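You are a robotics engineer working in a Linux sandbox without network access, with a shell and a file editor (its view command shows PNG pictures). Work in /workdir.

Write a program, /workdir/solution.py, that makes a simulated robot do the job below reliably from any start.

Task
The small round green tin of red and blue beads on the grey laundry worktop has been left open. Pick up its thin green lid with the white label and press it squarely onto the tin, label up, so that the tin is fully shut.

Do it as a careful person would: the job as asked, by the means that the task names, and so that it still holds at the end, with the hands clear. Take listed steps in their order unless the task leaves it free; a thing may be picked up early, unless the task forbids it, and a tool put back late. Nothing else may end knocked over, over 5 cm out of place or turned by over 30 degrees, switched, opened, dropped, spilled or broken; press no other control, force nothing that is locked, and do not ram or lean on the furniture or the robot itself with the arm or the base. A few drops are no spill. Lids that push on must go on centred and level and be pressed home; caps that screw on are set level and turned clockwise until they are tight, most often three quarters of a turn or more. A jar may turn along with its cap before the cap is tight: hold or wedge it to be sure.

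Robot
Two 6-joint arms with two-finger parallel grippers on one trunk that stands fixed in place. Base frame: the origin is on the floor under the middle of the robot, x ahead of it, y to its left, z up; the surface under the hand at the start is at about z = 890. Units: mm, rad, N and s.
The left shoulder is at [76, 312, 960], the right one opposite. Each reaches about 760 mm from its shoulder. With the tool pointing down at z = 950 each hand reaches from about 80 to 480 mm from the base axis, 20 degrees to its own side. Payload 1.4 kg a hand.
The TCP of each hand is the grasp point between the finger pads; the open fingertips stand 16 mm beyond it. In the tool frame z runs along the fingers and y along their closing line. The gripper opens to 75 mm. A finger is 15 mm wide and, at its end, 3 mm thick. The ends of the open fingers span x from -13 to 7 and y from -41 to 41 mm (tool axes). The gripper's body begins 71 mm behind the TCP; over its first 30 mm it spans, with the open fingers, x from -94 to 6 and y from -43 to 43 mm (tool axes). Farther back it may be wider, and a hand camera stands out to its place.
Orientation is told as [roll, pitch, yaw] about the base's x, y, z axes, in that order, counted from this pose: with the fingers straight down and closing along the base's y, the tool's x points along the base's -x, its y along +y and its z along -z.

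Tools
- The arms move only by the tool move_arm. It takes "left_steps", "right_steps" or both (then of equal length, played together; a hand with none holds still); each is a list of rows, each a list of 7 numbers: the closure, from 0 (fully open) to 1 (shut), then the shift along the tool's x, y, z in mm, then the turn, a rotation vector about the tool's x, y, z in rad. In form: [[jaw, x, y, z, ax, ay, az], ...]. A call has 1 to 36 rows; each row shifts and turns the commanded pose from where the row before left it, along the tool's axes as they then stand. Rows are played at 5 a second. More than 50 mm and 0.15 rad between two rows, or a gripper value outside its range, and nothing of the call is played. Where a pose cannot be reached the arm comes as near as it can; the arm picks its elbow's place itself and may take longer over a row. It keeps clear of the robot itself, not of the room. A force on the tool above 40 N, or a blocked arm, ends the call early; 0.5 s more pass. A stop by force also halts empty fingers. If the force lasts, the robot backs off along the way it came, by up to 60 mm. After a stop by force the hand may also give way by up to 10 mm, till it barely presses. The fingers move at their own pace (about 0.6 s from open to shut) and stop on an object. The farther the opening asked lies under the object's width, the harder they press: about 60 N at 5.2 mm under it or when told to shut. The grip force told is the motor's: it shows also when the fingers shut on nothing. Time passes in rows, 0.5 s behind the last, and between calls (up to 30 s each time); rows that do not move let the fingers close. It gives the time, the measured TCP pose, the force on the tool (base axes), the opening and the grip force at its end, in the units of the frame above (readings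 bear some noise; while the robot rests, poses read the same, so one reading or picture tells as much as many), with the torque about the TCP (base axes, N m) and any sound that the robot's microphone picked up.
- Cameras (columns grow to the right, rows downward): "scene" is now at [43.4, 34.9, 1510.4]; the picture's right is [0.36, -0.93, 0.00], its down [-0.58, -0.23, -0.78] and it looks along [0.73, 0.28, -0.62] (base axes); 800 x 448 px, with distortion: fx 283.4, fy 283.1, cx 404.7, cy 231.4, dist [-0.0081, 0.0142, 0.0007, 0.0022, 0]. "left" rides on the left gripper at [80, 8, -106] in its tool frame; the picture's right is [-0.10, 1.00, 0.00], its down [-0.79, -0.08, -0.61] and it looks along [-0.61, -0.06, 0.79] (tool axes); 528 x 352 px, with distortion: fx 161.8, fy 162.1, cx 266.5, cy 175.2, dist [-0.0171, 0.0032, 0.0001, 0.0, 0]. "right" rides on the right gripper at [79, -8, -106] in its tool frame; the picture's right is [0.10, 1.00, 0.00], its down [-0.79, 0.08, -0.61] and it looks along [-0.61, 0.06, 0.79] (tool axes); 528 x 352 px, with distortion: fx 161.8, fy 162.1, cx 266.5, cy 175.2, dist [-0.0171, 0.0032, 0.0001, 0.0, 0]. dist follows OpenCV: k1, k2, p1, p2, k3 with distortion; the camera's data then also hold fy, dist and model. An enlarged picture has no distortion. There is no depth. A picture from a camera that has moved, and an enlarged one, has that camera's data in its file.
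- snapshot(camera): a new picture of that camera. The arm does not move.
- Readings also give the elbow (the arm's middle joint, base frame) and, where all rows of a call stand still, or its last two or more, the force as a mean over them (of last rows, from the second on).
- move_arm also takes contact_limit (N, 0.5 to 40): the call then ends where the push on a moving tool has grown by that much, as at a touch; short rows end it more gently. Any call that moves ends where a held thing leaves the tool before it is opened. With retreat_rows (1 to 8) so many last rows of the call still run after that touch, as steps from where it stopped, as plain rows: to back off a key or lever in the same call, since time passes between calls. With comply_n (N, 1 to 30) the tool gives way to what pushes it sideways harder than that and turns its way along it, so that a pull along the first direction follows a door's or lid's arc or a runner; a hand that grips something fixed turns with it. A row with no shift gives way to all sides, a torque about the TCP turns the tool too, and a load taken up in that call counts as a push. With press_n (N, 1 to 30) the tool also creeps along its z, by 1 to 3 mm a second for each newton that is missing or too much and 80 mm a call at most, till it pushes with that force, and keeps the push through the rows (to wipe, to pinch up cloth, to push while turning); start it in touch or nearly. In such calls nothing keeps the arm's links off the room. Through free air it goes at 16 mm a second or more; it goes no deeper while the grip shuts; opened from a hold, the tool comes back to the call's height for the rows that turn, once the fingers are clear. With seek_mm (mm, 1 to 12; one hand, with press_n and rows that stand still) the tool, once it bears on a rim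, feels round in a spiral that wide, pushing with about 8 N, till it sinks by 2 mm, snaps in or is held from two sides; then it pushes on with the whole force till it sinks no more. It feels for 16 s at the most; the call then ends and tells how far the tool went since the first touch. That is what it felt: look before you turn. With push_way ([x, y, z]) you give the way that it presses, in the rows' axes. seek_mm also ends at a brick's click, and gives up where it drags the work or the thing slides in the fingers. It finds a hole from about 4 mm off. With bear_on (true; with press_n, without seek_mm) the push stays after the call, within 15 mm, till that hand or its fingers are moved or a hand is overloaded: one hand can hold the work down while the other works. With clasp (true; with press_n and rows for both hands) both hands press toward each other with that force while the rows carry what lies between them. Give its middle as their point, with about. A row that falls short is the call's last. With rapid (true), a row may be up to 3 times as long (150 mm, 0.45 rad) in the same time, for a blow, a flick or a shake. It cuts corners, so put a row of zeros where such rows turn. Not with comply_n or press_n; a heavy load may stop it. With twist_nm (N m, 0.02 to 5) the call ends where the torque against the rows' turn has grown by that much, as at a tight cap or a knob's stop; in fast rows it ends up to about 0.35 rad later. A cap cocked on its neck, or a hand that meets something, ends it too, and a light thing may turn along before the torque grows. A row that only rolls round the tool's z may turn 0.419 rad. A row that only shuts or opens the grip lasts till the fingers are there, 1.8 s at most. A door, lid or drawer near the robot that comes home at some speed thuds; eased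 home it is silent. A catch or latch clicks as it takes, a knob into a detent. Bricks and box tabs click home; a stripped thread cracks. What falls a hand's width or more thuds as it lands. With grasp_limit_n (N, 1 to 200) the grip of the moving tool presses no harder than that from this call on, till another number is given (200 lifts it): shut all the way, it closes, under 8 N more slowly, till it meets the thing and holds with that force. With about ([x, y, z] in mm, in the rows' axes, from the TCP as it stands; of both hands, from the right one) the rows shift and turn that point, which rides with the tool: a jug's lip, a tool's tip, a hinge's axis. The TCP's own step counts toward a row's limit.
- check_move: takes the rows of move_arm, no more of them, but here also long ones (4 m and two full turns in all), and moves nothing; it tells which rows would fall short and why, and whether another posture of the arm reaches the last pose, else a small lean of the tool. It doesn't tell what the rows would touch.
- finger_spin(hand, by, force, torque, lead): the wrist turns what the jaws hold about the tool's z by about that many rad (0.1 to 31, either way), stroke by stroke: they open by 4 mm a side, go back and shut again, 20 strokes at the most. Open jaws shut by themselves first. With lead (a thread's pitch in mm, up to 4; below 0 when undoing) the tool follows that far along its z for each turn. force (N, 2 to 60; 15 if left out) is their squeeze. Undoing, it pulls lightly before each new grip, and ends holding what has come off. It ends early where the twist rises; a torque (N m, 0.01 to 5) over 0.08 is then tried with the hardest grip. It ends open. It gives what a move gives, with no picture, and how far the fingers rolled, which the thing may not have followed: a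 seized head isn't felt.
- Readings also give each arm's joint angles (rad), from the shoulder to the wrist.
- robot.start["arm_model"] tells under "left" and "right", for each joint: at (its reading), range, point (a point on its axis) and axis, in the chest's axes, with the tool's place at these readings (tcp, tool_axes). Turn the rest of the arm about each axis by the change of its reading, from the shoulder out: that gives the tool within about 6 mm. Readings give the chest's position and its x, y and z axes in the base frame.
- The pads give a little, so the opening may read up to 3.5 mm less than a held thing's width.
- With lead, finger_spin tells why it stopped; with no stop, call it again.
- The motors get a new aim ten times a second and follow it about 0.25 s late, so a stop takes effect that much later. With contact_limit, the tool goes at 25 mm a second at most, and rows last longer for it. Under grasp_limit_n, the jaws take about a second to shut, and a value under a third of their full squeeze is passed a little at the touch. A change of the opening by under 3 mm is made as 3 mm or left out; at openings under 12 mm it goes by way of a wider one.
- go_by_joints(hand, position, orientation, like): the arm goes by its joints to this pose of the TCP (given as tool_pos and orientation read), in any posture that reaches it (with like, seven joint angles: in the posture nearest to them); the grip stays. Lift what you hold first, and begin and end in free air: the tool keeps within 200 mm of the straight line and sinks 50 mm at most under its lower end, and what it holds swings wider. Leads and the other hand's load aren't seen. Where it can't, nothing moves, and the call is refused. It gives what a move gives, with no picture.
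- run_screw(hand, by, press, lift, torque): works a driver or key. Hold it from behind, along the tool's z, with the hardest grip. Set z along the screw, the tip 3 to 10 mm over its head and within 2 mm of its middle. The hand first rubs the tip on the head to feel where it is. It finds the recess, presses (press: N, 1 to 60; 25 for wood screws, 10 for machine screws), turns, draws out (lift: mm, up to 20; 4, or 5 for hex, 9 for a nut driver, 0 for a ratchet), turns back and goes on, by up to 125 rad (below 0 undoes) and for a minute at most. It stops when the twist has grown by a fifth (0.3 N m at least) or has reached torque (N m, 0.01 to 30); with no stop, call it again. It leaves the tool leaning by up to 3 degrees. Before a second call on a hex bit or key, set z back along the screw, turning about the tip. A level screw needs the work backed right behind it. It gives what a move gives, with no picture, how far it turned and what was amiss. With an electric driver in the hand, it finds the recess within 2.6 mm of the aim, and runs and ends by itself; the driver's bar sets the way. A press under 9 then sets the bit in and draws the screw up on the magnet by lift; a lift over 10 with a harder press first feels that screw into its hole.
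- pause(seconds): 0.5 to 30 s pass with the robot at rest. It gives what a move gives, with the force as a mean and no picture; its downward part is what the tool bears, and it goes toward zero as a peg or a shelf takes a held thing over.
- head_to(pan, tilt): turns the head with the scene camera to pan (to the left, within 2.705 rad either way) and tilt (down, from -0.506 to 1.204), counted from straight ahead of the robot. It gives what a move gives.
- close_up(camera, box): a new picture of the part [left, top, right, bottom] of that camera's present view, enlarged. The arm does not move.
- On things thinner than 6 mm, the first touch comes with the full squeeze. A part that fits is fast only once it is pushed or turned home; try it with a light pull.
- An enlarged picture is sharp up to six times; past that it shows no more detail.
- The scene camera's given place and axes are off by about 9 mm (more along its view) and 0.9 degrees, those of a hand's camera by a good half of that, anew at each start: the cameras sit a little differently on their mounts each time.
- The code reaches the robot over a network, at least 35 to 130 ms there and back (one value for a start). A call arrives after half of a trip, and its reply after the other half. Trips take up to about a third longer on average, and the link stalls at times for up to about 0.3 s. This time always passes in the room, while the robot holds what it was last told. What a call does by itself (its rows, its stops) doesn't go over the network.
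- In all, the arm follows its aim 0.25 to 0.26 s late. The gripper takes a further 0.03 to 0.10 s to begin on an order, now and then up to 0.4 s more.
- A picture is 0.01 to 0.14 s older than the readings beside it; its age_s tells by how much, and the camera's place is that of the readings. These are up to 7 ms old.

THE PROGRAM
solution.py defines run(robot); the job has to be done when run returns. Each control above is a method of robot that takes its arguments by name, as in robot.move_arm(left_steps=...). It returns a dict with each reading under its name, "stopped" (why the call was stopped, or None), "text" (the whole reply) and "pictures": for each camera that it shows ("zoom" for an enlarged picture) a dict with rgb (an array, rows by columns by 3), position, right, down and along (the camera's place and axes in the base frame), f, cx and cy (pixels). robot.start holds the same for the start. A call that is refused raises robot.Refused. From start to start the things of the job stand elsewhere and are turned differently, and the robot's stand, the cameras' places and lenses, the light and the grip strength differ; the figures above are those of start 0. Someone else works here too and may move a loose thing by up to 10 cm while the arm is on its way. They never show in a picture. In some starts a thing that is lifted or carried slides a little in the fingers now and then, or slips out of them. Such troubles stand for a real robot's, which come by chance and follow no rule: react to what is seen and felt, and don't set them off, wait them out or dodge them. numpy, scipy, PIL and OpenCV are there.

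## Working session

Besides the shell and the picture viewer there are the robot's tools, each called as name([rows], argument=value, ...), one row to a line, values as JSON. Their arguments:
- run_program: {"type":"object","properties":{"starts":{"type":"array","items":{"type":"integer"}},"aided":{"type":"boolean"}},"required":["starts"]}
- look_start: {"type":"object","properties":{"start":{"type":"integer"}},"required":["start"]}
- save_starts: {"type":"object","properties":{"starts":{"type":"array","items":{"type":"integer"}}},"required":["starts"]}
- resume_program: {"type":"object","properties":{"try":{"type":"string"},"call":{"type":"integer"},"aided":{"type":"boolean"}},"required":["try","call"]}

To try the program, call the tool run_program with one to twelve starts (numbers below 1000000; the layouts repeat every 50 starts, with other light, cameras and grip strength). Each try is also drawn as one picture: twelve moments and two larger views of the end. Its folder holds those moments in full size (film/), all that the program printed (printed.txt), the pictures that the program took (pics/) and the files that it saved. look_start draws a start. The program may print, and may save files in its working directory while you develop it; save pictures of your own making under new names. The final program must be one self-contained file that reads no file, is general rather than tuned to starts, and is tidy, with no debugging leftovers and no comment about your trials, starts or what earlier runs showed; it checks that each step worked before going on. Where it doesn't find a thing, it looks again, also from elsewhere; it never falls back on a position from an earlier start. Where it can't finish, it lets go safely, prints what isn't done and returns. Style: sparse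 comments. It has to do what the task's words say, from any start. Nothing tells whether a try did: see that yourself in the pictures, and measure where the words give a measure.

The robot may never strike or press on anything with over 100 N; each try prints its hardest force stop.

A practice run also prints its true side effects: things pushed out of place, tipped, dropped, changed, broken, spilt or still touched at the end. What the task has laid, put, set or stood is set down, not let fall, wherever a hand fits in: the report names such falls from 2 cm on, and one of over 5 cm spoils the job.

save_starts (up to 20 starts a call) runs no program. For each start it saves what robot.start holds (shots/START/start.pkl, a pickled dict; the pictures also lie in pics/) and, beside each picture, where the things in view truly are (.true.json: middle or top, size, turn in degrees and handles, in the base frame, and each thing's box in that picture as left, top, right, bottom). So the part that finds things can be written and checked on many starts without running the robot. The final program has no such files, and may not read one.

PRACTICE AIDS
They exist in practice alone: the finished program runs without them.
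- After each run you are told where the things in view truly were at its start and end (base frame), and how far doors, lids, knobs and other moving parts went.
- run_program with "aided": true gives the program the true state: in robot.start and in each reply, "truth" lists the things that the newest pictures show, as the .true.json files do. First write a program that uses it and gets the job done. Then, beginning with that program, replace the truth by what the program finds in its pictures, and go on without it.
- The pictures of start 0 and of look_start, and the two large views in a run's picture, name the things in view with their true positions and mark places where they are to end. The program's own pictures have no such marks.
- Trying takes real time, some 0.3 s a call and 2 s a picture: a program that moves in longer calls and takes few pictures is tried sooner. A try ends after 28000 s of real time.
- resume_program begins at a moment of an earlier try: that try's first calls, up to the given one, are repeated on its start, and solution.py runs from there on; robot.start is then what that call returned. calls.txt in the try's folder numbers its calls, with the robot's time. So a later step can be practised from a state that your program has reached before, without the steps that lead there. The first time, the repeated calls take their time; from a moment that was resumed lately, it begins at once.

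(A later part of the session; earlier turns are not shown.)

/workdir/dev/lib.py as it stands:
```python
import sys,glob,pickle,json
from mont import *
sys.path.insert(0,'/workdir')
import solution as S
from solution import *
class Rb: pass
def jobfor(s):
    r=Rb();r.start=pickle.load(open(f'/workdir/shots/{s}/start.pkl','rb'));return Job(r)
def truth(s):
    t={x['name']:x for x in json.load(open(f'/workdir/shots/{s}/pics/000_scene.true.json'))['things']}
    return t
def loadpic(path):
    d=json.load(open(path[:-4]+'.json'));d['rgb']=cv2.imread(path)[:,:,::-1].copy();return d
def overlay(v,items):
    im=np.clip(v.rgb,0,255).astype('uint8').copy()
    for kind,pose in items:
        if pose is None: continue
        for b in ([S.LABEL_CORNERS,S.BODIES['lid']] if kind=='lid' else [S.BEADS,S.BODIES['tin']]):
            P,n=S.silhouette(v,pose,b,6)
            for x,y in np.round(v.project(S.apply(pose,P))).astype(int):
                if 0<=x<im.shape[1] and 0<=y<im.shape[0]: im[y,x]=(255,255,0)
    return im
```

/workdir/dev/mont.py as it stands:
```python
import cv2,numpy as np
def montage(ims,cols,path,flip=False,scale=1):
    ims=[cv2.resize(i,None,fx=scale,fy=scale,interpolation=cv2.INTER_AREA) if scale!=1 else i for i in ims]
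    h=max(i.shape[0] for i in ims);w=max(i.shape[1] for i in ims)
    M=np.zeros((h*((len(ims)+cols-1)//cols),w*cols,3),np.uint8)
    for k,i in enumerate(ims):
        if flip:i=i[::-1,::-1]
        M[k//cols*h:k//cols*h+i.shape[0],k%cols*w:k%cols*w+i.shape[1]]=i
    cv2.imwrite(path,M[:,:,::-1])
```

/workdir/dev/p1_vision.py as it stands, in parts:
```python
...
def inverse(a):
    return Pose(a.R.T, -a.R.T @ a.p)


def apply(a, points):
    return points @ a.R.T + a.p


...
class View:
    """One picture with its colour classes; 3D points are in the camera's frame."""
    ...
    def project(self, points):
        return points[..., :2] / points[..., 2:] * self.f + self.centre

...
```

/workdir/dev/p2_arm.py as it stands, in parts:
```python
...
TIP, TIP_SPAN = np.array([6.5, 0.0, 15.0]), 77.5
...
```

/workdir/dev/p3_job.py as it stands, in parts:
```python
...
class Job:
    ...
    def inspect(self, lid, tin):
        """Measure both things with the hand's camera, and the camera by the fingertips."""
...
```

```bash
cd /workdir/dev; cat p2_arm.py
```

```text
def fingertip(view, expected, inward, down, aside):
    """The pixel of a fingertip near the expected one, or None.

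    inward and down are one mm in pixels; aside is how far the finger stands from the camera sideways.
    """
    flare = 0.35 + 0.011 * aside
    outer, cap = ((-1.2 - flare, 1), (-1.2 - 8 * flare, 8)), ((-0.7, 0), (0.3, 0))
    inner, flank = ((1.65, 1.2), (2.65, 6)), ((3.05, 9), (2.9, 14))
    shade = np.log(cv2.GaussianBlur(view.light, (0, 0), 1.0) + 0.1)
    slope = np.dstack([cv2.Sobel(shade, cv2.CV_32F, 1, 0), cv2.Sobel(shade, cv2.CV_32F, 0, 1)]) / 8
    score, sides = 0, []
    for side in (outer, inner, cap, flank):
        a, b = np.array(side) @ np.array([inward, down])
        points = np.linspace(a, b, 16)
        normal = unit((b - a)[::-1] * [1, -1])
        normal *= np.sign(normal @ (a - 8 * down))
        rising = np.pad(np.clip(slope @ normal, -0.05, 0.08), 150)
        for x, y in np.round(points).astype(int) + 150:
            score = score + rising[y:y + view.size[1], x:x + view.size[0]]
        sides.append((points, np.tile(normal, (16, 1))))
    rows, columns = np.indices(score.shape)
    score[np.hypot(columns - expected[0], rows - expected[1]) > 22 * np.linalg.norm(down)] = -np.inf
    tip = np.array(np.unravel_index(score.argmax(), score.shape)[::-1], float)
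    for _ in range(2):
        shifts, agree = [], []
        for points, normals in sides[:3]:
            offset, contrast = view.sharp_edges(tip + points, normals, 3.0)
            lean, shift = stats.siegelslopes(offset)
            dark = view.profiles(view.light, tip + points, normals, [-3])[:, 0] < 0.5
            agree.append(np.mean(dark & (contrast > 10) & (abs(offset - shift - lean * np.arange(16)) < 0.8)))
            shifts.append(shift + 8 * lean * (len(shifts) == 2))
        tip += np.linalg.lstsq(np.array([n[0] for _, n in sides[:3]]) * [[1], [1], [3]],
                               np.array(shifts) * [1, 1, 3], rcond=None)[0]
    return tip if min(agree) > 0.6 else None


# ---------------------------------------------------------------- moving

VERBOSE = False  # dbg
TOOL_DOWN = np.diag([-1.0, 1.0, -1.0])
JOINTS = [0, 1, 3, 4, 5, 6]
SHOULDER = np.eye(6)[1]
SLACK = np.array([0.004, 0.011, 0.007, 0.006, 0.006, 0.005])
STIFFNESS = np.array([80.0, 80.0, 80.0, 10.0, 10.0, 10.0])
TIP, TIP_SPAN = np.array([6.5, 0.0, 15.0]), 77.5
STRAIGHTEST = 0.56
STROKES = (17, 22, 26, 30, 36)


class Trouble(Exception):
    """A step that did not work."""


def leaning(pitch, yaw):
    """Fingers leaning forward by pitch, heading along yaw, closing level."""
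    return turn(UP * yaw) @ turn([0, -pitch, 0]) @ TOOL_DOWN


def heading(yaw):
    return np.array([np.cos(yaw), np.sin(yaw), 0.0])


def tips_at(point, pitch, yaw):
    R = leaning(pitch, yaw)
    return Pose(R, point - R @ TIP)


class Link:
    """The robot's calls, with the newest readings and whether a snap has been heard."""

    def __init__(self, robot):
        self.robot, self.readings, self.snapped = robot, dict(robot.start), False

    def call(self, name, **arguments):
        try:
            reply = getattr(self.robot, name)(**arguments)
        except self.robot.Refused as refusal:
            raise Trouble(f"{name} was refused: {refusal}")
        self.readings.update(reply)
        self.snapped |= any(line.startswith("heard") and "snap" in line for line in reply["text"].splitlines())
        for line in reply["text"].splitlines():  # dbg
            if name in ("move_arm", "pause", "go_by_joints") and not line.startswith(("left", "right", "chest", "head", "clock", "picture", "stops so far")): print("   #", self.readings["clock"], line[:200])  # dbg
        return reply

    def true(self, yaw):  # dbg
        things = self.readings.get("truth") or []  # dbg
        things = things["things"] if isinstance(things, dict) else things  # dbg
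        at = {k: np.array(t["centre"]) for t in things for k in ("lid", "tin") if t["name"].endswith(k)}  # dbg
        return f"TRUE {(turn(-UP * yaw) @ (at['tin'] - at['lid'] + 11.5 * UP)).round(1)}" if len(at) == 2 else ""  # dbg

    def picture(self, camera, box=None):
        if box is None:
            return View(self.call("snapshot", camera=camera)["pictures"][camera])
        return View(self.call("close_up", camera=camera, box=box)["pictures"]["zoom"])


def box_around(pixels, room, size):
    """A box of the picture's shape that holds the pixels, enlarged by the factor room."""
    low, high = pixels.min(0), pixels.max(0)
    half = size / 2 * np.clip(room * ((high - low) / size).max(), 1 / 6, 1)
    middle = np.clip((low + high) / 2, half, size - half)
    return [int(round(x)) for x in (*(middle - half), *(middle + half))]


class Arm:
    """One arm. Its poses are the readings, corrected for the tilt that its camera has seen."""

    def __init__(self, link, side):
        self.link, self.side = link, side
        start = link.robot.start
        model = start["arm_model"][side]
        chest = Pose(np.array(start["chest axes"], float).T, np.array(start["chest position"]))
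        self.q0 = np.array(model["at"])[JOINTS]
        self.low, self.high = np.array(model["range"])[JOINTS].T
        self.low[2] = 0.3
        self.points = apply(chest, np.array(model["point"])[JOINTS])
        self.axes = unit(np.array(model["axis"])[JOINTS]) @ chest.R.T
        self.tool0 = chain(chest, Pose(turn(rotvec(np.array(model["tool_axes"]).T)), np.array(model["tcp"])))
        self.tilt = np.eye(3)
        self.jaw = 0.0
        self.aim = self.reading()
        self.lag_up, self.lag_down = SLACK.copy(), -SLACK
        self.wide = View(start["pictures"][side])
        self.mount = self.told_mount = chain(inverse(self.reading()), self.wide.camera)
        self.mounts, self.calibrated = [], False

    def read(self, name):
        return np.array(self.link.readings[f"{self.side}_{name}"])

    def reading(self):
        return Pose(Rotation.from_euler("xyz", self.read("orientation")).as_matrix() @ TOOL_DOWN,
                    self.read("tool_pos"))

    def pose(self):
        reading = self.reading()
        return Pose(reading.R @ self.tilt, reading.p)

    def camera(self):
        return chain(self.pose(), self.mount)

    def bearing(self, point):
        return np.arctan2(*(point - self.points[0])[1::-1])

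    def distance(self, point):
        return np.hypot(*(point - self.points[0])[:2])

    def forward(self, q):
        """The tool's pose at these joint angles, and its Jacobian."""
        link, axes, points = Pose(np.eye(3), np.zeros(3)), [], []
        for axis, point, change in zip(self.axes, self.points, q - self.q0):
            axes.append(link.R @ axis)
            points.append(apply(link, point))
            R = turn(axis * change)
            link = chain(link, Pose(R, point - R @ point))
        tool = chain(link, self.tool0)
        return tool, np.c_[np.cross(axes, tool.p - np.array(points)), axes].T

    def solve(self, pose):
        """Joint angles for a pose as read, and how far they miss it."""
        q = self.read("joint angles")[JOINTS]
        weight = np.array([1, 1, 1, 200, 200, 200.0])
        for _ in range(30):
            tool, J = self.forward(q)
            miss = np.r_[pose.p - tool.p, rotvec(pose.R @ tool.R.T)] * weight
            if np.linalg.norm(miss) < 0.01:
                break
            J = J * weight[:, None]
            step = np.linalg.solve(J.T @ J + 10 * np.eye(6), J.T @ miss)
            q = np.clip(q + step / max(1, abs(step).max() / 0.3), self.low, self.high)
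        return q, np.linalg.norm(miss)

    def joints(self):
        return self.solve(self.reading())[0]

    def joints_for(self, pose):
        """Joint angles for the pose, or None where it would take too straight an elbow."""
        q, miss = self.solve(Pose(pose.R @ self.tilt.T, pose.p))
        return q if miss < 3 and q[2] > STRAIGHTEST else None

    def velocities(self, point):
        """How each joint moves a point of the tool."""
        J = self.forward(self.joints())[1]
        return J[:3] + np.cross(J[3:].T, self.pose().R @ point).T

    def play(self, aims, **options):
        """Send commanded poses, one a row."""
        for first in range(0, len(aims), 36):
            rows = []
            for pose in aims[first:first + 36]:
                step, self.aim = chain(inverse(self.aim), pose), pose
                rows.append([float(x) for x in (self.jaw, *step.p, *rotvec(step.R))])
            try:
                stopped = self.link.call("move_arm", **{f"{self.side}_steps": rows}, **options)["stopped"]
            except Trouble as refusal:
                stopped = refusal
            if stopped:
                self.reset_aim()
                raise Trouble(f"the {self.side} arm did not finish a move ({stopped})")

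    def reset_aim(self):
        """Make the command known again, where the arm stands, after the robot has changed it."""
        self.aim = self.reading()
        with suppress(Trouble):
            self.link.call("go_by_joints", hand=self.side, position=self.read("tool_pos").tolist(),
                           orientation=self.read("orientation").tolist(), like=self.read("joint angles").tolist())

    def glide(self, q, speed=20.0, **options):
        """Take the command along a straight line to these joint angles, starting and ending gently."""
        start, aim = self.aim, self.forward(q)[0]
        shift, spin = aim.p - start.p, rotvec(aim.R @ start.R.T)
        rows = int(np.ceil(1.6 * max(np.linalg.norm(shift) / speed, np.linalg.norm(spin) / 0.1, 0.1)))
        shares = (1 - np.cos(np.pi * np.arange(1, rows + 1) / rows)) / 2
        self.play([Pose(turn(spin * s) @ start.R, start.p + shift * s) for s in shares], **options)

    def rest(self):
        for _ in range(6):
            before = self.read("tool_pos")
            self.link.call("pause", seconds=0.5)
            if np.linalg.norm(self.read("tool_pos") - before) < 0.5:
                return

    def grip(self, jaw, **options):
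        self.jaw = jaw
        self.play([self.aim], **options)

    def neutral(self):
        """The command under which no joint pulls either way."""
        return self.joints() + (self.lag_up + self.lag_down) / 2

    def step(self, change, speed=20.0):
        """Move the joints through free air, each led by the lag that its friction has shown."""
        before, start = self.joints(), self.reading()
        lead = np.sign(change) * (self.lag_up - self.lag_down) / 2
        aim = self.neutral() + change + lead
        self.glide(aim, speed)
        if np.linalg.norm(self.reading().p - start.p) > 6:
            self.rest()
        after = self.joints()
        lag = aim - after
        if VERBOSE: print("      step want", (change * 1000).round().astype(int), "got", ((after - before) * 1000).round().astype(int), "lag", (lag * 1000).round().astype(int), "q", after[1:4].round(2), "mid", ((self.lag_up + self.lag_down) * 500).round().astype(int), "half", ((self.lag_up - self.lag_down) * 500).round().astype(int))  # dbg
        stuck = (after - before) * np.sign(change) < 0.3 * abs(change)
        for lags, way in ((self.lag_up, 1), (self.lag_down, -1)):
            shown = np.where(stuck, lags + way * 0.2 * SLACK, 0.4 * lags + 0.6 * lag)
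            lags[:] = np.where(change * way > 0, np.clip(shown, -4 * SLACK, 4 * SLACK), lags)
        self.lag_up = np.maximum(self.lag_up, self.lag_down + 0.5 * SLACK)

    def go(self, pose, above=0.0, within=5.0, rounds=2, speed=20.0):
        """Go to the pose, or so many mm above it on the shoulder's arc."""
        goal = self.joints_for(pose)
        if goal is None:
            raise Trouble(f"a pose is out of the {self.side} arm's reach")
        goal = goal - SHOULDER * above / self.distance(pose.p)
        for _ in range(rounds):
            gap = chain(inverse(self.reading()), self.forward(goal)[0])
            if np.linalg.norm(gap.p) < within and np.linalg.norm(rotvec(gap.R)) < 0.02:
                return
            change = goal - self.joints()
            self.step(change * (abs(change) > 0.002), speed)

    def lift(self, by):
        """Raise the hand by the shoulder alone."""
        goal = self.pose().p[2] + by
        for _ in range(3):
            left = goal - self.pose().p[2]
            if left > 0.15 * abs(by) + 3:
                self.step(SHOULDER * left / self.velocities(TIP)[2, 1])

    def hover(self, goal, point, height, travel, tolerance):
        """Whether the shoulder alone would now bring the tool down on the goal; if not, make one move to that end.

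        Small moves end at the given height above the goal, long ones go at the travel height.
        """
        target, J = apply(goal, point), self.velocities(point)
        gap = target - apply(self.pose(), point)
        landing = self.forward(self.joints() + SHOULDER * gap[2] / J[2, 1])[0]
        landing = Pose(landing.R @ self.tilt, landing.p)
        miss = np.linalg.norm((target - apply(landing, point))[:2])
        askew = np.linalg.norm(rotvec(landing.R @ goal.R.T))
        print("    hover", (turn(-UP * self.bearing(target)) @ (target - apply(landing, point)))[:2].round(1), "h", round(-gap[2], 1), "askew", np.degrees(askew).round(1), "sh", round(find.share, 2), "elbow", self.joints()[2].round(2), "gap", (turn(-UP * self.bearing(target)) @ gap).round(1), self.link.true(self.bearing(target)))  # dbg
        if miss < tolerance and askew < 0.035 and 3 < -gap[2] < height + 10:
            return True
        if miss > 25:
            self.lift(gap[2] + travel)
            self.go(goal, travel, rounds=1)
        elif -gap[2] < 3:
            self.lift(gap[2] + height)
        elif miss > 5 or askew > 0.03 or -gap[2] > height + 10:
            self.go(goal, height + 3, within=2, rounds=1)
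        else:
            change = np.linalg.solve(J[:, :3], gap) + SHOULDER[:3] * height / J[2, 1]
            self.step(np.r_[change * (abs(change) > [0.0007, 0.006, 0.0018]), 0, 0, 0])
        return False

    def sink(self, point, depth):
        """Lower the point by the shoulder alone; friction keeps the other joints where they are."""
        command = self.neutral() + SHOULDER * ((self.lag_up - self.lag_down) / 2 - depth / self.velocities(point)[2, 1])
        self.glide(command, 8)
        return command

    def press(self, point):
        """Press the point down in strokes, each harder than the last, till something snaps.

        The joints are soft, so the command has to run far ahead in each of them for the hand to keep its pose.
        Where the wrist would give too much, the push leans a little along the fingers.
        """
        rise = (1 - np.cos(np.linspace(0, np.pi, 15)[1:])) / 2
        outward = unit(self.pose().R[:, 2] * [1, 1, 0])
        neutral, J = self.neutral(), self.velocities(point) / 1000 / STIFFNESS
        for newtons in STROKES:
            leads = [newtons * (lean * outward - UP) @ J for lean in (0, 0.05, 0.1, 0.15)]
            lead = next((lead for lead in leads if abs(lead).max() < 0.33), leads[-1])
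            with suppress(Trouble):
                self.play([self.forward(neutral + s * lead)[0] for s in np.r_[rise, [1] * 4, rise[::-1], 0, 0]])
            print("      press", newtons, "lead", lead.round(2), "dq", ((self.joints() - neutral) * 1000).round().astype(int), self.link.snapped)  # dbg
            if self.link.snapped:
                break
        return self.link.snapped

    def calibrate(self):
        """Measure from the open fingertips where the camera really sits, till two pictures agree."""
        mount = self.told_mount
        tips = apply(inverse(mount), TIP + np.outer([-0.5, 0.5], [0, TIP_SPAN, 0]))
        view = self.link.picture(self.side, box_around(self.wide.project(tips) + [0, 8], 1.7, self.wide.size))
        expected = view.project(tips)
        across = (expected[1] - expected[0]) / TIP_SPAN
        found = [fingertip(view, pixel, -side * across, across[::-1] * [-1, 1], TIP_SPAN / 2 - side * mount.p[1])
                 for pixel, side in zip(expected, (-1, 1))]
        if any(tip is None for tip in found):
            print("  mount: no tips")  # dbg
            return
        rays = unit(view.ray(found))
        normal = unit(np.cross(*rays))
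        closing = unit(mount.R[1] - normal * (normal @ mount.R[1]))
        depths = np.linalg.lstsq(np.c_[-rays[0], rays[1]], closing * TIP_SPAN, rcond=None)[0]
        R = mount.R @ aligning(closing, mount.R[1])
        p = TIP - R @ (depths @ rays) / 2
        print("  mount", np.round(p - mount.p, 1), np.degrees(angle(closing, mount.R[1])).round(2))  # dbg
        if angle(closing, mount.R[1]) < 0.04 and np.linalg.norm(p - mount.p) < 25:
            self.mount = Pose(R, p)
            self.calibrated = any(np.linalg.norm(p - earlier) < 1.2 for earlier in self.mounts)
            self.mounts.append(p)

    def view_of(self, room=1.35, **things):
        """A close-up of the lid, the tin or both, as they are expected to lie."""
        points = np.vstack([apply(chain(inverse(self.camera()), pose), BODIES[kind]) for kind, pose in things.items()])
        points[:, 2] = np.maximum(points[:, 2], 20)
        return self.link.picture(self.side, box_around(self.wide.project(points), room, self.wide.size))

    def measure(self, view, kind, near=None, cover=None):
        camera = self.camera()
        near, cover = (pose and chain(inverse(camera), pose) for pose in (near, cover))
        seen = find(view, kind, near.R[:, 2] if near else camera.R.T @ UP, near, cover)
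        import pickle; self.link.n = getattr(self.link, "n", 0) + 1  # dbg
        pickle.dump(dict(picture={k: (cv2.imencode(".png", v)[1] if k == "rgb" else v) for k, v in view.picture.items()}, kind=kind, near=near and tuple(near), cover=cover and tuple(cover), seen=seen and tuple(seen), share=find.share, camera=tuple(camera), jaw=self.jaw, truth=self.link.readings.get("truth"), clock=self.link.readings["clock"], mount=tuple(self.mount)), open(f"m{self.link.n:03d}.pkl", "wb"))  # dbg
        return seen and chain(camera, seen)

    def look(self, kind, near, cover=None):
        return self.measure(self.view_of(1.6, **{kind: near}), kind, near, cover)

    def search(self, kind, cover=None):
        """Find the lid or the tin anywhere in the hand camera's view."""
        for outline in OUTLINES[kind](self.link.picture(self.side))[:3]:
            box = box_around(outline, 3.0 if kind == "lid" else 2.4, self.wide.size)
            seen = self.measure(self.link.picture(self.side, box), kind, None, cover)
            if seen:
                return seen
        return None

    def level_by(self, thing, *others):
        """Correct the tool's tilt so that the thing lies level; returns the corrected poses."""
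        before = self.pose()
        tilt = self.reading().R.T @ aligning(thing.R[:, 2], UP) @ before.R
        if np.linalg.norm(rotvec(tilt)) < 0.16:
            self.tilt = tilt
        change = chain(self.pose(), inverse(before))
        return [pose and chain(change, pose) for pose in (thing, *others)]
```

```bash
cd /workdir/dev; cat p3_job.py
```

```text
# ---------------------------------------------------------------- the job

PITCHES = np.radians(np.arange(28, 48.1))
LEANS = np.radians(np.arange(0, 7.1, 0.5))
GRIP_N = 35
CARRY = 36.0
DRAW = 40.0
HEAD_POSES = ((0.0, 0.85), (0.5, 0.8), (-0.5, 0.8), (0.0, 0.55))
VIEWPOINTS = ((90, 0, 85), (70, 25, 70), (120, -40, 70), (100, 60, 110), (150, 0, 130))


def level(point):
    return Pose(np.eye(3), np.array(point, float))


def beneath(lid):
    """Where the tin is if the lid sits on it."""
    return Pose(lid.R, lid.p - (LID_H + 0.5) * lid.R[:, 2])


def seated(lid, tin, eye):
    """Whether the lid sits squarely on the tin. Depth is the least certain, so it counts least."""
    miss, ray = tin.p - beneath(lid).p, unit(tin.p - eye)
    print("   seated? along", round(miss @ ray, 1), "side", round(miss @ unit(np.cross(UP, ray)), 1), "w", round(miss @ np.cross(ray, unit(np.cross(UP, ray))), 1), "tilt", np.degrees(angle(lid.R[:, 2], tin.R[:, 2])).round(1), round(find.share, 2))  # dbg
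    return (abs(miss @ ray) < 6 and np.linalg.norm(np.cross(miss, ray)) < 1.8
            and angle(lid.R[:, 2], tin.R[:, 2]) < 0.07)


def least_pitch(arm, point, yaw, pitches):
    """The steepest hand that reaches the point with its elbow still bent, or None."""
    for pitch in pitches:
        q = arm.joints_for(tips_at(point, pitch, yaw))
        if q is not None and q[2] > np.interp(pitch, [0.6, 0.85], [0.78, 0.66]):
            return pitch
    return None


def crowding(lid, tin, pitch, yaw):
    """By how much the tin stands in the way of the fingers, or of the camera and its view."""
    ahead, aside, _ = turn(-UP * yaw) @ (tin.p - lid.p)
    if np.hypot(ahead, aside) < LID_R:
        return 0.0
    fingers = np.hypot(ahead - np.clip(ahead, -25, 12), abs(aside) - 38) - TIN_R
    behind = np.hypot(ahead - np.clip(ahead, -150 if pitch > 0.63 else -80, -60), aside) - TIN_R
    return 3 * max(0, 16 - fingers) + (2 if pitch > 0.63 else 0.4) * max(0, 36 - behind)


def plan(arm, lid, tin):
    """Cost, pitch and yaw of the arm's best grasp of the lid. The same pitch has to reach the tin."""
    at_tin = least_pitch(arm, tin.p, arm.bearing(tin.p), np.r_[PITCHES, PITCHES[-1] + LEANS])
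    options = [(np.inf, None, None)]
    for swing in np.radians(np.arange(-40, 41, 10)):
        yaw = arm.bearing(lid.p) + swing
        at_lid = least_pitch(arm, lid.p, yaw, PITCHES)
        if at_lid is not None:
            pitch = max(at_lid, at_tin or PITCHES[6])
            cost = 100 * pitch + 20 * abs(swing) + crowding(lid, tin, pitch, yaw) + 200 * (at_tin is None)
            options.append((cost + 0.02 * arm.distance(tin.p), min(pitch, PITCHES[-1]), yaw))
    return min(options, key=lambda option: option[0])


class Job:
    def __init__(self, robot):
        self.link = Link(robot)
        self.arms = [Arm(self.link, side) for side in ("left", "right")]
        self.arm = None
        self.scene = None
        self.tin = None
        self.origin = None
        self.held = None
        self.stiff = self.drawn = False

    def spot_from_head(self, kinds):
        """Rough places of the things, from the scene camera."""
        found = {}
        for pan, tilt in HEAD_POSES:
            self.link.call("head_to", pan=pan, tilt=tilt)
            view = self.link.picture("scene")
            if not self.held:
                self.scene = view if (pan, tilt) == HEAD_POSES[0] else self.scene
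            for kind in set(kinds) - set(found):
                top = TABLE_Z - BODIES[kind][-1, 2]
                for outline in OUTLINES[kind](view)[:4]:
                    ray = view.camera.R @ view.ray((outline.min(0) + outline.max(0)) / 2)
                    point = view.camera.p + ray * (top - view.camera.p[2]) / min(ray[2], -1e-3)
                    if min(arm.distance(point) for arm in self.arms) > 800:
                        continue
                    zoom = self.link.picture("scene", box_around(outline, 3.0, view.size))
                    if find(zoom, kind, zoom.camera.R.T @ UP) or len(OUTLINES[kind](zoom)) == 1:
                        found[kind] = level(point)
                        print("  scene", kind, point.round(), round(find.share, 2))  # dbg
                        break
            if len(found) == len(kinds):
                break
        return [found.get(kind) for kind in kinds]

    def survey(self):
        """Rough places of the lid and the tin; a tin that doesn't show may be under the lid."""
        lid, tin = self.spot_from_head(("lid", "tin"))
        for arm in self.arms:
            if not (lid and tin):
                self.park(arm)
                lid, tin = lid or arm.search("lid"), tin or arm.search("tin")
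        if not (lid and tin):
            again = self.spot_from_head(("lid", "tin"))
            lid, tin = lid or again[0], tin or again[1]
        if not lid:
            raise Trouble("the lid, label up, is nowhere to be seen")
        return lid, tin or beneath(lid)

    def rise(self, arm):
        arm.lift(TABLE_Z + 100 - arm.pose().p[2])

    def park(self, arm):
        self.rise(arm)
        yaw = 0.1 if arm.side == "left" else -0.1
        point = arm.points[0] + 300 * heading(yaw)
        arm.go(tips_at(np.r_[point[:2], TABLE_Z + 150], 0.3, yaw), within=30, speed=35)

    def inspect(self, lid, tin):
        """Measure both things with the hand's camera, and the camera by the fingertips."""
        arm = self.arm
        self.rise(arm)
        yaw, seen = arm.bearing(lid.p), None
        for k, (back, aside, height) in enumerate(VIEWPOINTS):
            back += max(0, arm.distance(lid.p) - 530)
            point = lid.p + turn(UP * yaw) @ [-back, aside, height]
            arm.go(tips_at(point, 0.25, yaw), within=15, rounds=1, speed=35)
            if not arm.calibrated:
                arm.calibrate()
            if arm.calibrated or k >= 3:
                seen = arm.search("lid")
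                if seen:
                    seen, = arm.level_by(seen)
                    self.tin = arm.search("tin", seen) or arm.look("tin", beneath(seen), seen)
                    if self.tin:
                        return seen
        if not seen:
            raise Trouble("the hand's camera doesn't find the lid")
        self.tin = self.spot_from_head(("tin",))[0] or beneath(seen)
        return seen

    def reach_for(self, lid):
        """Bring the open fingertips just above the lid's sides."""
        arm = self.arm
        planned = None
        for k in range(18):
            if planned is None:
                _, pitch, yaw = plan(arm, lid, self.tin)
                if pitch is None:
                    raise Trouble(f"the lid is out of the {arm.side} arm's reach")
                print("  plan", arm.side, np.degrees([pitch, yaw - arm.bearing(lid.p)]).round(), "lid", lid.p.round(), "tin", self.tin.p.round())  # dbg
                planned = lid.p
                arm.go(tips_at(lid.p - 10 * heading(yaw), pitch - 0.04, yaw), CARRY + 4, speed=25)
            lid = arm.look("lid", lid) or arm.search("lid")
            if not lid:
                raise Trouble("the lid went out of sight")
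            lid, = arm.level_by(lid)
            if np.linalg.norm((lid.p - planned)[:2]) > 25:
                arm.lift(lid.p[2] + CARRY - apply(arm.pose(), TIP)[2])
                self.tin, planned = arm.search("tin") or self.tin, None
                continue
            goal = tips_at(lid.p - (LID_H - 0.5) * UP, pitch, yaw)
            if arm.hover(goal, TIP, 15, CARRY + 4, 1.5 + 0.1 * k):
                return lid
        raise Trouble("the fingers could not be lined up with the lid")

    def pick(self, lid):
        arm = self.arm
        lid = self.reach_for(lid)
        arm.grip(0.11)
        depth = (lid.p - apply(arm.pose(), TIP))[2]
        command = arm.sink(TIP, 2 - depth)
        for _ in range(7):
            expected, lid = lid, arm.look("lid", lid)
            if not lid or np.linalg.norm((lid.p - expected.p)[:2]) > 8:
                raise Trouble("the lid is not between the fingers")
            before, depth = depth, (lid.p - apply(arm.pose(), TIP)) @ lid.R[:, 2]
            print("   down", self.where(lid), "F", arm.read("wrist_force"))  # dbg
            if depth > LID_H - 0.5 or LID_H - 2.2 < depth < before + 0.2:
                break
            command = command + 0.006 * SHOULDER
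            arm.glide(command, 8)
        self.origin = lid.p
        self.held = chain(inverse(arm.pose()), lid)
        arm.grip(1.0, grasp_limit_n=GRIP_N)
        self.check_hold()
        self.lift_to_carry()
        self.check_hold()

    def draw_tin(self):
        """Slide the tin a little nearer, where the hand can stand steeper over it and press harder."""
        arm = self.arm
        for k in range(8):
            yaw = arm.bearing(self.tin.p)
            grasps = (tips_at(self.tin.p - 4 * UP - short * heading(yaw), pitch, yaw)
                      for short in (0, 4, 8) for pitch in np.radians(np.arange(36, 57, 2)))
            goal = next((grasp for grasp in grasps if arm.joints_for(grasp) is not None), None)
            if not goal:
                raise Trouble("the tin is out of reach")
            gap = apply(goal, TIP) - apply(arm.pose(), TIP)
            print("   draw", (turn(-UP * yaw) @ gap).round(1), np.degrees([angle(goal.R[:, 2], -UP), angle(arm.pose().R[:, 2], -UP)]).round(1), round(find.share, 2), self.tin.p.round())  # dbg
            if k > 1 and np.linalg.norm(gap[:2]) < 4:
                break
            arm.go(goal, 20 if k else CARRY, within=2, rounds=1)
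            tin = arm.look("tin", self.tin) or arm.search("tin")
            if not tin:
                raise Trouble("the tin went out of sight")
            self.tin, = arm.level_by(tin)
        else:
            raise Trouble("the fingers could not be lined up with the tin")
        arm.sink(TIP, -gap[2])
        arm.grip(1.0, grasp_limit_n=15)
        start = arm.pose()
        print("   tin held", arm.read("grip_width"), (apply(start, TIP) - self.tin.p).round(1))  # dbg
        if abs(arm.read("grip_width") - 2 * TIN_R) < 8:
            self.drawn = True
            with suppress(Trouble):
                arm.go(Pose(start.R, start.p - DRAW * heading(yaw)), rounds=1, speed=8)
            print("   drawn", (arm.pose().p - start.p).round(1))  # dbg
            arm.sink(TIP, arm.pose().p[2] - start.p[2] + 2)
        self.let_go()

    def where(self, lid):  # dbg
        tool = self.arm.pose(); M = turn(-UP * np.arctan2(-tool.R[0, 1], tool.R[1, 1]))  # dbg
        return f"tip-lid {(M @ (apply(tool, TIP) - lid.p)).round(1)} n {np.degrees(M @ lid.R[:, 2])[:2].round(1)} z {lid.p[2]:.1f} sh {find.share:.2f} w {self.arm.read('grip_width')} {self.arm.read('grasp_force')}"  # dbg

    def holding(self):
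        return self.arm.jaw == 1 and abs(self.arm.read("grip_width") - 2 * LID_R) < 12

    def check_hold(self, view=None):
        """Measure how the lid sits in the fingers."""
        arm = self.arm
        if not self.holding():
            raise Trouble("the lid is not in the fingers")
        near = self.held_lid()
        lid = (view and arm.measure(view, "lid", near)) or arm.look("lid", near)
        if not lid:
            raise Trouble("the held lid can't be seen")
        held = chain(inverse(arm.pose()), lid)
        if view is None or np.linalg.norm(held.p - self.held.p) > 0.5: print("   hold", self.where(lid))  # dbg
        self.held = held
        tip = apply(inverse(self.held), TIP)
        if np.linalg.norm(tip[:2]) > 11 or tip[2] > -2.2:
            raise Trouble("the lid sits badly in the fingers")
        return lid

    def held_lid(self):
        return chain(self.arm.pose(), self.held)

    def lid_at(self, point):
        """The tool's pose that holds the lid's top at the point: level, or nearly so at the end of the reach."""
        normal, yaw = self.held.R[:, 2], self.arm.bearing(point)
        flat = leaning(np.arctan2(-normal[0], -normal[2]), yaw)
        flat = aligning(flat @ normal, UP) @ flat
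        for lean in LEANS:
            R = turn(np.cross(heading(yaw), UP) * lean) @ flat
            pose = Pose(R, point - R @ self.held.p)
            q = self.arm.joints_for(pose)
            if q is not None and q[2] > STRAIGHTEST + 0.05:
                break
        return pose

    def lift_to_carry(self):
        """Raise the lid above the tin and whatever else stands about, and no higher."""
        self.arm.lift(self.tin.p[2] - TIN_H + CARRY + LID_H - self.held_lid().p[2])

    def carry_to(self, point, **options):
        self.lift_to_carry()
        self.arm.go(self.lid_at(np.r_[point[:2], self.tin.p[2] + LID_H]), CARRY - TIN_H, **options)

    def see_both(self):
        """Measure the held lid and the tin below it; a tin that has been moved is sought anew."""
        arm = self.arm
        for away in (None, (0, 0), (-50, 50), (-50, -50)):
            if away:
                self.carry_to(self.tin.p + turn(UP * arm.bearing(self.tin.p)) @ (*away, 0))
            view = arm.view_of(lid=self.held_lid(), tin=self.tin)
            lid = self.check_hold(view)
            tin = (arm.measure(view, "tin", self.tin, lid) or arm.measure(view, "tin", beneath(lid), lid)
                   or arm.search("tin", lid))
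            if tin:
                return arm.level_by(tin)[0]
            print("   tin not seen", round(find.share, 2))  # dbg
        raise Trouble("the tin went out of sight")

    def align(self, ahead):
        """Bring the lid just above the tin, so that it will come down centred, unless it is on it already."""
        arm = self.arm
        for k in range(24):
            tin = self.see_both()
            if self.link.snapped or np.linalg.norm(tin.p - beneath(self.held_lid()).p) < 3.5:
                print("   on already", (tin.p - beneath(self.held_lid()).p).round(1), self.link.true(arm.bearing(tin.p)))  # dbg
                return
            self.tin = tin
            goal = self.lid_at(tin.p + (LID_H + 2) * UP + ahead * heading(arm.bearing(tin.p)))
            if arm.hover(goal, self.held.p, 15, CARRY - TIN_H - 2, 1.0 + 0.07 * k):
                print("   lean", np.degrees(angle(goal.R @ self.held.R[:, 2], UP)).round(1), "pitch", np.degrees(angle(goal.R[:, 2], -UP)).round(1), "tin", self.tin.p.round())  # dbg
                return
        raise Trouble("the lid could not be lined up with the tin")

    def sits_on_tin(self, lid):
        tin = self.arm.look("tin", beneath(lid), lid)
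        if not tin: print("   seated? no tin", round(find.share, 2))  # dbg
        return bool(tin) and seated(lid, tin, self.arm.camera().p)

    def lower_onto(self, z):
        self.arm.sink(self.held.p, self.held_lid().p[2] - LID_H - z + 2)
        self.arm.rest()

    def let_go(self):
        self.arm.grip(0.0)
        self.held = None
        self.arm.lift(22)

    def put_on(self):
        """Set the lid on the tin and press it till it snaps home; true if it is then seen to sit there."""
        arm = self.arm
        self.carry_to(self.tin.p)
        for k, ahead in enumerate((0, 0, 0, -1.5, 1.5)):
            self.align(ahead)
            self.lower_onto(self.tin.p[2])
            lid = self.check_hold()
            tin = arm.look("tin", beneath(lid), lid)
            centred = np.linalg.norm((tin.p - lid.p)[:2]) < 3 if tin else False
            print("    landed", tin and (turn(-UP * arm.bearing(self.tin.p)) @ (tin.p - beneath(lid).p)).round(1), round(find.share, 2), self.link.true(arm.bearing(self.tin.p)))  # dbg
            if (centred or k > 0 or self.link.snapped) and arm.press(self.held.p):
                lid = self.held_lid()
                self.let_go()
                lid = arm.look("lid", lid)
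                return bool(lid) and self.sits_on_tin(lid)
            arm.lift(15)
        self.stiff = True
        raise Trouble("the lid did not snap home")

    def free_spot(self):
        """A bare place near where the lid lay, as close as may be to the hand that is nearest the tin."""
        taker = min(self.arms, key=lambda arm: arm.distance(self.tin.p))
        light = cv2.GaussianBlur(np.log(self.scene.light + 0.1), (0, 0), 1.0)
        edges = np.hypot(*np.gradient(light))
        edges[filled(self.scene, self.scene.project(apply(inverse(self.scene.camera), self.origin + ring(65, 0))))] = 0

        def cost(point):
            patch = filled(self.scene, self.scene.project(apply(inverse(self.scene.camera), point + ring(60, 0))))
            if not patch.any() or self.arm.joints_for(self.lid_at(point + TIN_H * UP)) is None:
                return np.inf
            return (max(taker.distance(point), 560) + 0.2 * np.linalg.norm(point - self.origin)
                    + 4 * max(0, 120 - np.linalg.norm((point - self.tin.p)[:2])) + 3000 * max(0, edges[patch].max() - 0.04))

        offsets = [np.array([x, y, 0.0]) for x in range(-90, 1, 30) for y in range(-120, 121, 30)]
        return min((self.origin + offset for offset in offsets), key=cost)

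    def set_down(self):
        """Lay the lid back on the worktop or, if it clings to the tin, leave it there."""
        table = self.tin.p[2] - TIN_H
        if self.held_lid().p[2] > table + LID_H + 8:
            self.lift_to_carry()
            if self.link.snapped or self.sits_on_tin(self.held_lid()):
                self.lower_onto(self.tin.p[2])
            else:
                spot = self.free_spot()
                print("  set down at", spot.round())  # dbg
                self.carry_to(spot)
                self.arm.go(self.lid_at(np.r_[spot[:2], table + LID_H]), 12, within=4)
                self.lower_onto(table - 5)
        self.let_go()

    def clear(self):
        """Put down what the hand holds and take it out of the way."""
        for _ in range(3):
            try:
                if self.arm and self.holding():
                    self.set_down()
                if self.arm:
                    self.rise(self.arm)
                    self.arm.grip(0.0)
                    self.park(self.arm)
                self.arm = self.held = None
                return
            except Trouble as trouble:
                print(f"While clearing away: {trouble}.")

    def attempt(self):
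        """One go at the whole job; true if the tin is then shut."""
        lid, tin = self.survey()
        self.arm = min(self.arms, key=lambda arm: plan(arm, lid, tin)[0])
        lid = self.inspect(lid, tin)
        if self.link.snapped and self.sits_on_tin(lid):
            return True
        nearest = min(self.arms, key=lambda arm: arm.distance(self.tin.p))
        if not self.drawn and nearest.distance(self.tin.p) > (560 if self.stiff else 660):
            if nearest is not self.arm:
                self.park(self.arm)
                self.arm = nearest
                self.inspect(lid, self.tin)
            self.draw_tin()
            return False
        self.pick(lid)
        return self.put_on()


def run(robot):
    job = Job(robot)
    for _ in range(6):
        try:
            shut = job.attempt()
        except Trouble as trouble:
            shut = False
            print(f"Starting over: {trouble}.")
        job.clear()
        if shut:
            print("The lid has snapped home and the tin is shut.")
            print(" " * 2450 + ".")  # dbg
            return
    print("Not done: the lid could not be pressed home on the tin.")
    print(" " * 2450 + ".")  # dbg
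```

```bash
cd /workdir/dev; cat sp.py; cat log.sh; sh log.sh 031 24 | head -60; ls ../runs/031_start24/pics | head -40; head -40 ../runs/031_start24/calls.txt | cut -c1-160
```

```text
from lib import *
ims=[]
for a in sys.argv[1:]:
    run,ns=a.split(':')
    for n in ns.split(','):
        f=glob.glob(f'../runs/{run}/pics/{int(n):03d}_*.png')[0];v=View(loadpic(f))
        ims.append((np.clip(v.rgb/255,0,1)**0.7*255).astype('uint8'))
montage(ims,3,'../pics/a.png',flip=True,scale=1)
for d in /workdir/runs/$1_start${2:-*}; do echo "== $(basename $d)"; grep -v '^___\|^          ' $d/printed.txt | cut -c1-170; done
== 031_start24
  scene lid [560.  70. 894.] 0.84
  scene tin [505. -55. 907.] 0.91
  mount: no tips
  mount: no tips
  mount: no tips
  mount: no tips
  plan left [30.  0.] lid [554.  84. 904.] tin [497. -41. 917.]
    hover [ 8.1 -0.7] h 49.7 askew 3.2 sh 0.94 elbow 1.04 gap [  4.1  -0.8 -49.7] 
    hover [-0.5 -1.1] h 18.1 askew 0.2 sh 0.95 elbow 1.11 gap [ -2.5  -1.1 -18.1] 
   down tip-lid [ 0.3  0.5 -1.5] n [0. 0.] z 899.4 sh 0.91 w 67.1 0.0 F [-1.4  0.5  1. ]
   down tip-lid [-0.8  0.5 -5.8] n [ 0.1 -0.1] z 899.6 sh 0.86 w 67.1 0.1 F [-1.8  1.1  0.8]
Starting over: the lid is not in the fingers.
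  scene lid [575.  70. 894.] 0.82
  scene tin [505. -55. 907.] 0.9
  mount: no tips
  mount: no tips
  mount: no tips
  mount: no tips
  plan left [30.  0.] lid [566.  83. 904.] tin [496. -41. 917.]
    hover [ 9.9 -4.1] h 46.3 askew 3.6 sh 0.94 elbow 0.91 gap [  6.2  -4.2 -46.3] 
    hover [0.9 0.9] h 18.9 askew 0.5 sh 0.94 elbow 0.98 gap [ -1.1   0.8 -18.9] 
   down tip-lid [ 0.7 -1.7 -0.1] n [-0.1 -0. ] z 899.5 sh 0.93 w 67.2 0.0 F [-2.4  1.   1.6]
   down tip-lid [ 0.3 -1.7 -5.1] n [ 0. -0.] z 899.8 sh 0.90 w 67.2 0.1 F [-3.4  1.3 -0.1]
Starting over: the lid is not in the fingers.
  scene lid [586.  68. 894.] 0.81
  scene tin [505. -55. 907.] 0.9
  mount: no tips
  mount: no tips
  mount: no tips
  mount: no tips
  plan left [30.  0.] lid [578.  80. 904.] tin [496. -42. 917.]
    hover [10.4 -3.3] h 43.9 askew 3.2 sh 0.94 elbow 0.8 gap [  6.9  -3.3 -43.9] 
    hover [0.1 0.8] h 19.8 askew 0.2 sh 0.94 elbow 0.86 gap [ -1.9   0.8 -19.8] 
   down tip-lid [ 0.6 -1.1 -0.8] n [0.1 0.1] z 899.7 sh 0.91 w 67.2 0.1 F [-2.1  1.4  0.6]
   down tip-lid [-0.1 -1.2 -5.2] n [0.1 0.1] z 899.9 sh 0.89 w 67.2 0.0 F [-2.3  1.4  0.6]
Starting over: the lid is not in the fingers.
  scene lid [601.  62. 894.] 0.81
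  scene tin [505. -55. 907.] 0.91
  mount: no tips
  mount: no tips
  mount: no tips
  mount: no tips
  plan left [34.  0.] lid [594.  74. 904.] tin [496. -42. 917.]
    hover [11.4 -3.2] h 44.6 askew 3.6 sh 0.95 elbow 0.83 gap [  7.9  -3.3 -44.6] 
    hover [-0.9 -1.7] h 17.0 askew 0.2 sh 0.92 elbow 0.89 gap [ -2.6  -1.7 -17. ] 
    hover [ 1.1 -0.9] h 12.9 askew 0.3 sh 0.93 elbow 0.9 gap [ -0.3  -0.9 -12.9] 
   down tip-lid [-0.   0.7  1.2] n [ 0.1 -0. ] z 898.8 sh 0.90 w 65.7 0.1 F [ 3.2 -1.2  2.5]
   down tip-lid [-0.8  0.7 -4.4] n [ 0.2 -0. ] z 898.7 sh 0.89 w 65.7 0.0 F [-3.3  1.9 -0.5]
   down tip-lid [-0.8  0.7 -4.4] n [0.1 0. ] z 898.4 sh 0.89 w 65.5 0.1 F [-0.2 -0.7  3.8]
Starting over: the lid is not in the fingers.
  scene lid [620.  60. 894.] 0.82
  scene tin [505. -55. 907.] 0.91
  mount: no tips
  mount: no tips
  mount: no tips
  mount: no tips
  plan left [37.  0.] lid [610.  72. 904.] tin [495. -42. 917.]
    hover [10.9 -4.2] h 52.0 askew 4.0 sh 0.94 elbow 0.78 gap [  7.2  -4.2 -52. ] 
    hover [ 0.5 -1.1] h 17.7 askew 0.2 sh 0.91 elbow 0.89 gap [ -1.3  -1.2 -17.7] 
000_left.json
000_left.png
000_right.json
000_right.png
000_scene.json
000_scene.png
002_scene.json
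002_scene.png
003_zoom.json
003_zoom.png
004_zoom.json
004_zoom.png
010_zoom.json
010_zoom.png
015_zoom.json
015_zoom.png
020_zoom.json
020_zoom.png
023_zoom.json
023_zoom.png
024_left.json
024_left.png
025_zoom.json
025_zoom.png
026_left.json
026_left.png
027_zoom.json
027_zoom.png
032_zoom.json
032_zoom.png
037_zoom.json
037_zoom.png
040_zoom.json
040_zoom.png
042_zoom.json
042_zoom.png
055_scene.json
055_scene.png
056_zoom.json
056_zoom.png
1 1.4 s head_to
2 1.5 s snapshot
3 1.6 s close_up
4 2.0 s close_up
5 8.2 s move_arm
6 9.2 s pause
7 12.0 s move_arm
8 13.0 s pause
9 13.1 s close_up
10 14.3 s move_arm
11 15.3 s pause
12 16.4 s pause
13 16.4 s close_up
14 18.0 s move_arm
15 19.0 s pause
16 20.1 s pause
17 20.1 s close_up
18 22.0 s move_arm
19 23.1 s pause
20 23.1 s close_up
21 23.3 s snapshot
22 23.4 s close_up
23 23.6 s snapshot
24 23.7 s close_up
25 26.1 s move_arm
26 27.2 s pause
27 28.0 s move_arm
28 28.0 s close_up
29 29.6 s move_arm
30 30.6 s pause
31 31.7 s pause
32 31.7 s close_up
33 33.0 s move_arm
34 34.1 s move_arm
35 34.2 s close_up
36 35.2 s move_arm
37 35.2 s close_up
38 38.3 s move_arm
39 40.4 s move_arm
40 41.5 s pause
```

```bash
cd /workdir/dev; python sp.py 031_start24:10,15,20,23,24,40; cat lib.py; cat ../runs/031_start24/pics/010_zoom.json | head -50
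```

```text
import sys,glob,pickle,json
from mont import *
sys.path.insert(0,'/workdir')
import solution as S
from solution import *
class Rb: pass
def jobfor(s):
    r=Rb();r.start=pickle.load(open(f'/workdir/shots/{s}/start.pkl','rb'));return Job(r)
def truth(s):
    t={x['name']:x for x in json.load(open(f'/workdir/shots/{s}/pics/000_scene.true.json'))['things']}
    return t
def loadpic(path):
    d=json.load(open(path[:-4]+'.json'));d['rgb']=cv2.imread(path)[:,:,::-1].copy();return d
def overlay(v,items):
    im=np.clip(v.rgb,0,255).astype('uint8').copy()
    for kind,pose in items:
        if pose is None: continue
        for b in ([S.LABEL_CORNERS,S.BODIES['lid']] if kind=='lid' else [S.BEADS,S.BODIES['tin']]):
            P,n=S.silhouette(v,pose,b,6)
            for x,y in np.round(v.project(S.apply(pose,P))).astype(int):
                if 0<=x<im.shape[1] and 0<=y<im.shape[0]: im[y,x]=(255,255,0)
    return im
{"position": [370.5, 166.8, 1078.7], "right": [0.4972, 0.8675, 0.0186], "down": [0.5296, -0.3204, 0.7855], "along": [0.6873, -0.3807, -0.6187], "f": 566.3, "cx": 265.7, "cy": 213.0, "age_s": 0.03}
```

View /workdir/pics/a.png

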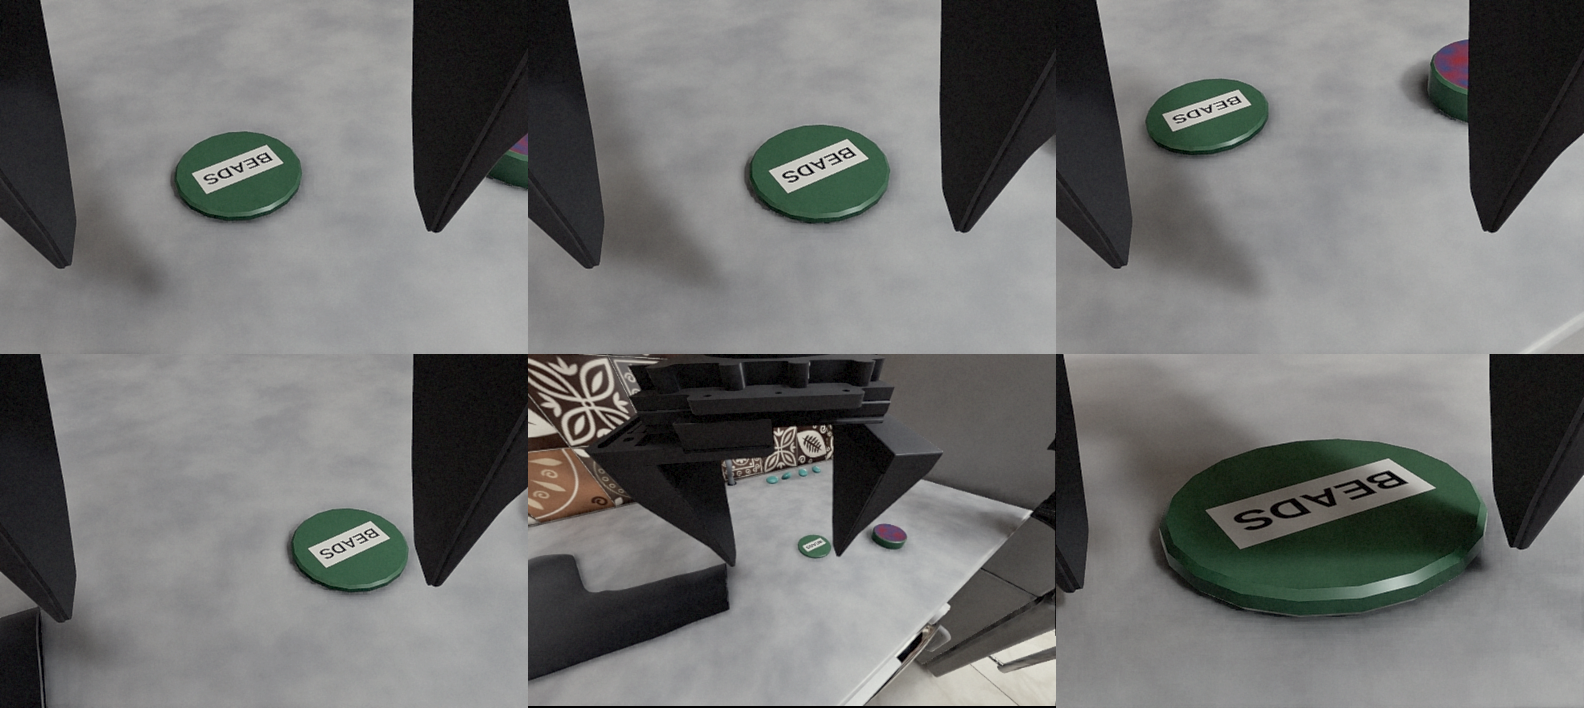

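```bash
cd /workdir/dev; ls ../shots | tr '\n' ' '; cat > ft1.py <<'E'
from lib import *
import inspect
src=inspect.getsource(S.fingertip).replace("return tip if min(agree) > 0.6 else None","return tip,agree,first").replace("    for _ in range(2):","    first=tip.copy()\n    for _ in range(2):")
ns=dict(S.__dict__);exec(src,ns);ft=ns['fingertip']
run=sys.argv[1];side=sys.argv[2]
st=int(run.split('start')[1])
j=jobfor(st);arm=j.arms[side=='right'];mount=arm.told_mount
tips = apply(inverse(mount), TIP + np.outer([-0.5, 0.5], [0, TIP_SPAN, 0]))
ims=[]
for n in sys.argv[3].split(','):
    view=View(loadpic(f'../runs/{run}/pics/{int(n):03d}_zoom.png'))
    expected = view.project(tips)
    across = (expected[1] - expected[0]) / TIP_SPAN
    im=(np.clip(view.rgb/255,0,1)**0.7*255).astype('uint8').copy()
    for pixel, s in zip(expected, (-1, 1)):
        t,a,f=ft(view, pixel, -s * across, across[::-1] * [-1, 1], TIP_SPAN / 2 - s * mount.p[1])
        print(n,s,pixel.round(1),f,t.round(1),np.round(a,2),np.linalg.norm(across))
        cv2.circle(im,tuple(int(x) for x in pixel),2,(255,0,0));cv2.circle(im,tuple(int(x) for x in t),2,(0,255,0))
    ims.append(im)
montage(ims,2,'../pics/a.png',flip=True,scale=1.5)
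E
ls ../shots/24 && python ft1.py 031_start24 left 10,15,20,23
```

```text
0 1 10 11 12 13 14 15 16 17 18 19 2 20 21 22 23 24 25 26 27 28 29 3 4 5 6 7 8 9 pics
start.pkl
10 -1 [108.8 163.7] [ 94. 120.] [ 93.2 120.7] [1. 1. 1.] 3.9933294345307755
10 1 [417.2 137.7] [461.  85.] [463.6  84.8] [0.44 1.   0.94] 3.9933294345307755
15 -1 [108.8 163.7] [ 94. 120.] [ 93.2 120.6] [1. 1. 1.] 3.9933294345307755
15 1 [417.2 137.7] [461.  85.] [460.8  87.1] [0.31 1.   0.88] 3.9933294345307755
20 -1 [108.8 163.7] [ 94. 120.] [ 93.2 120.7] [1. 1. 1.] 3.9933294345307755
20 1 [417.2 137.7] [461.  85.] [463.9  84.8] [0.44 1.   0.94] 3.9933294345307755
23 -1 [108.8 163.7] [ 94. 120.] [ 93.2 120.7] [1. 1. 1.] 3.9933294345307755
23 1 [417.2 137.7] [462.  85.] [463.5  85. ] [0.25 1.   0.94] 3.9933294345307755
```

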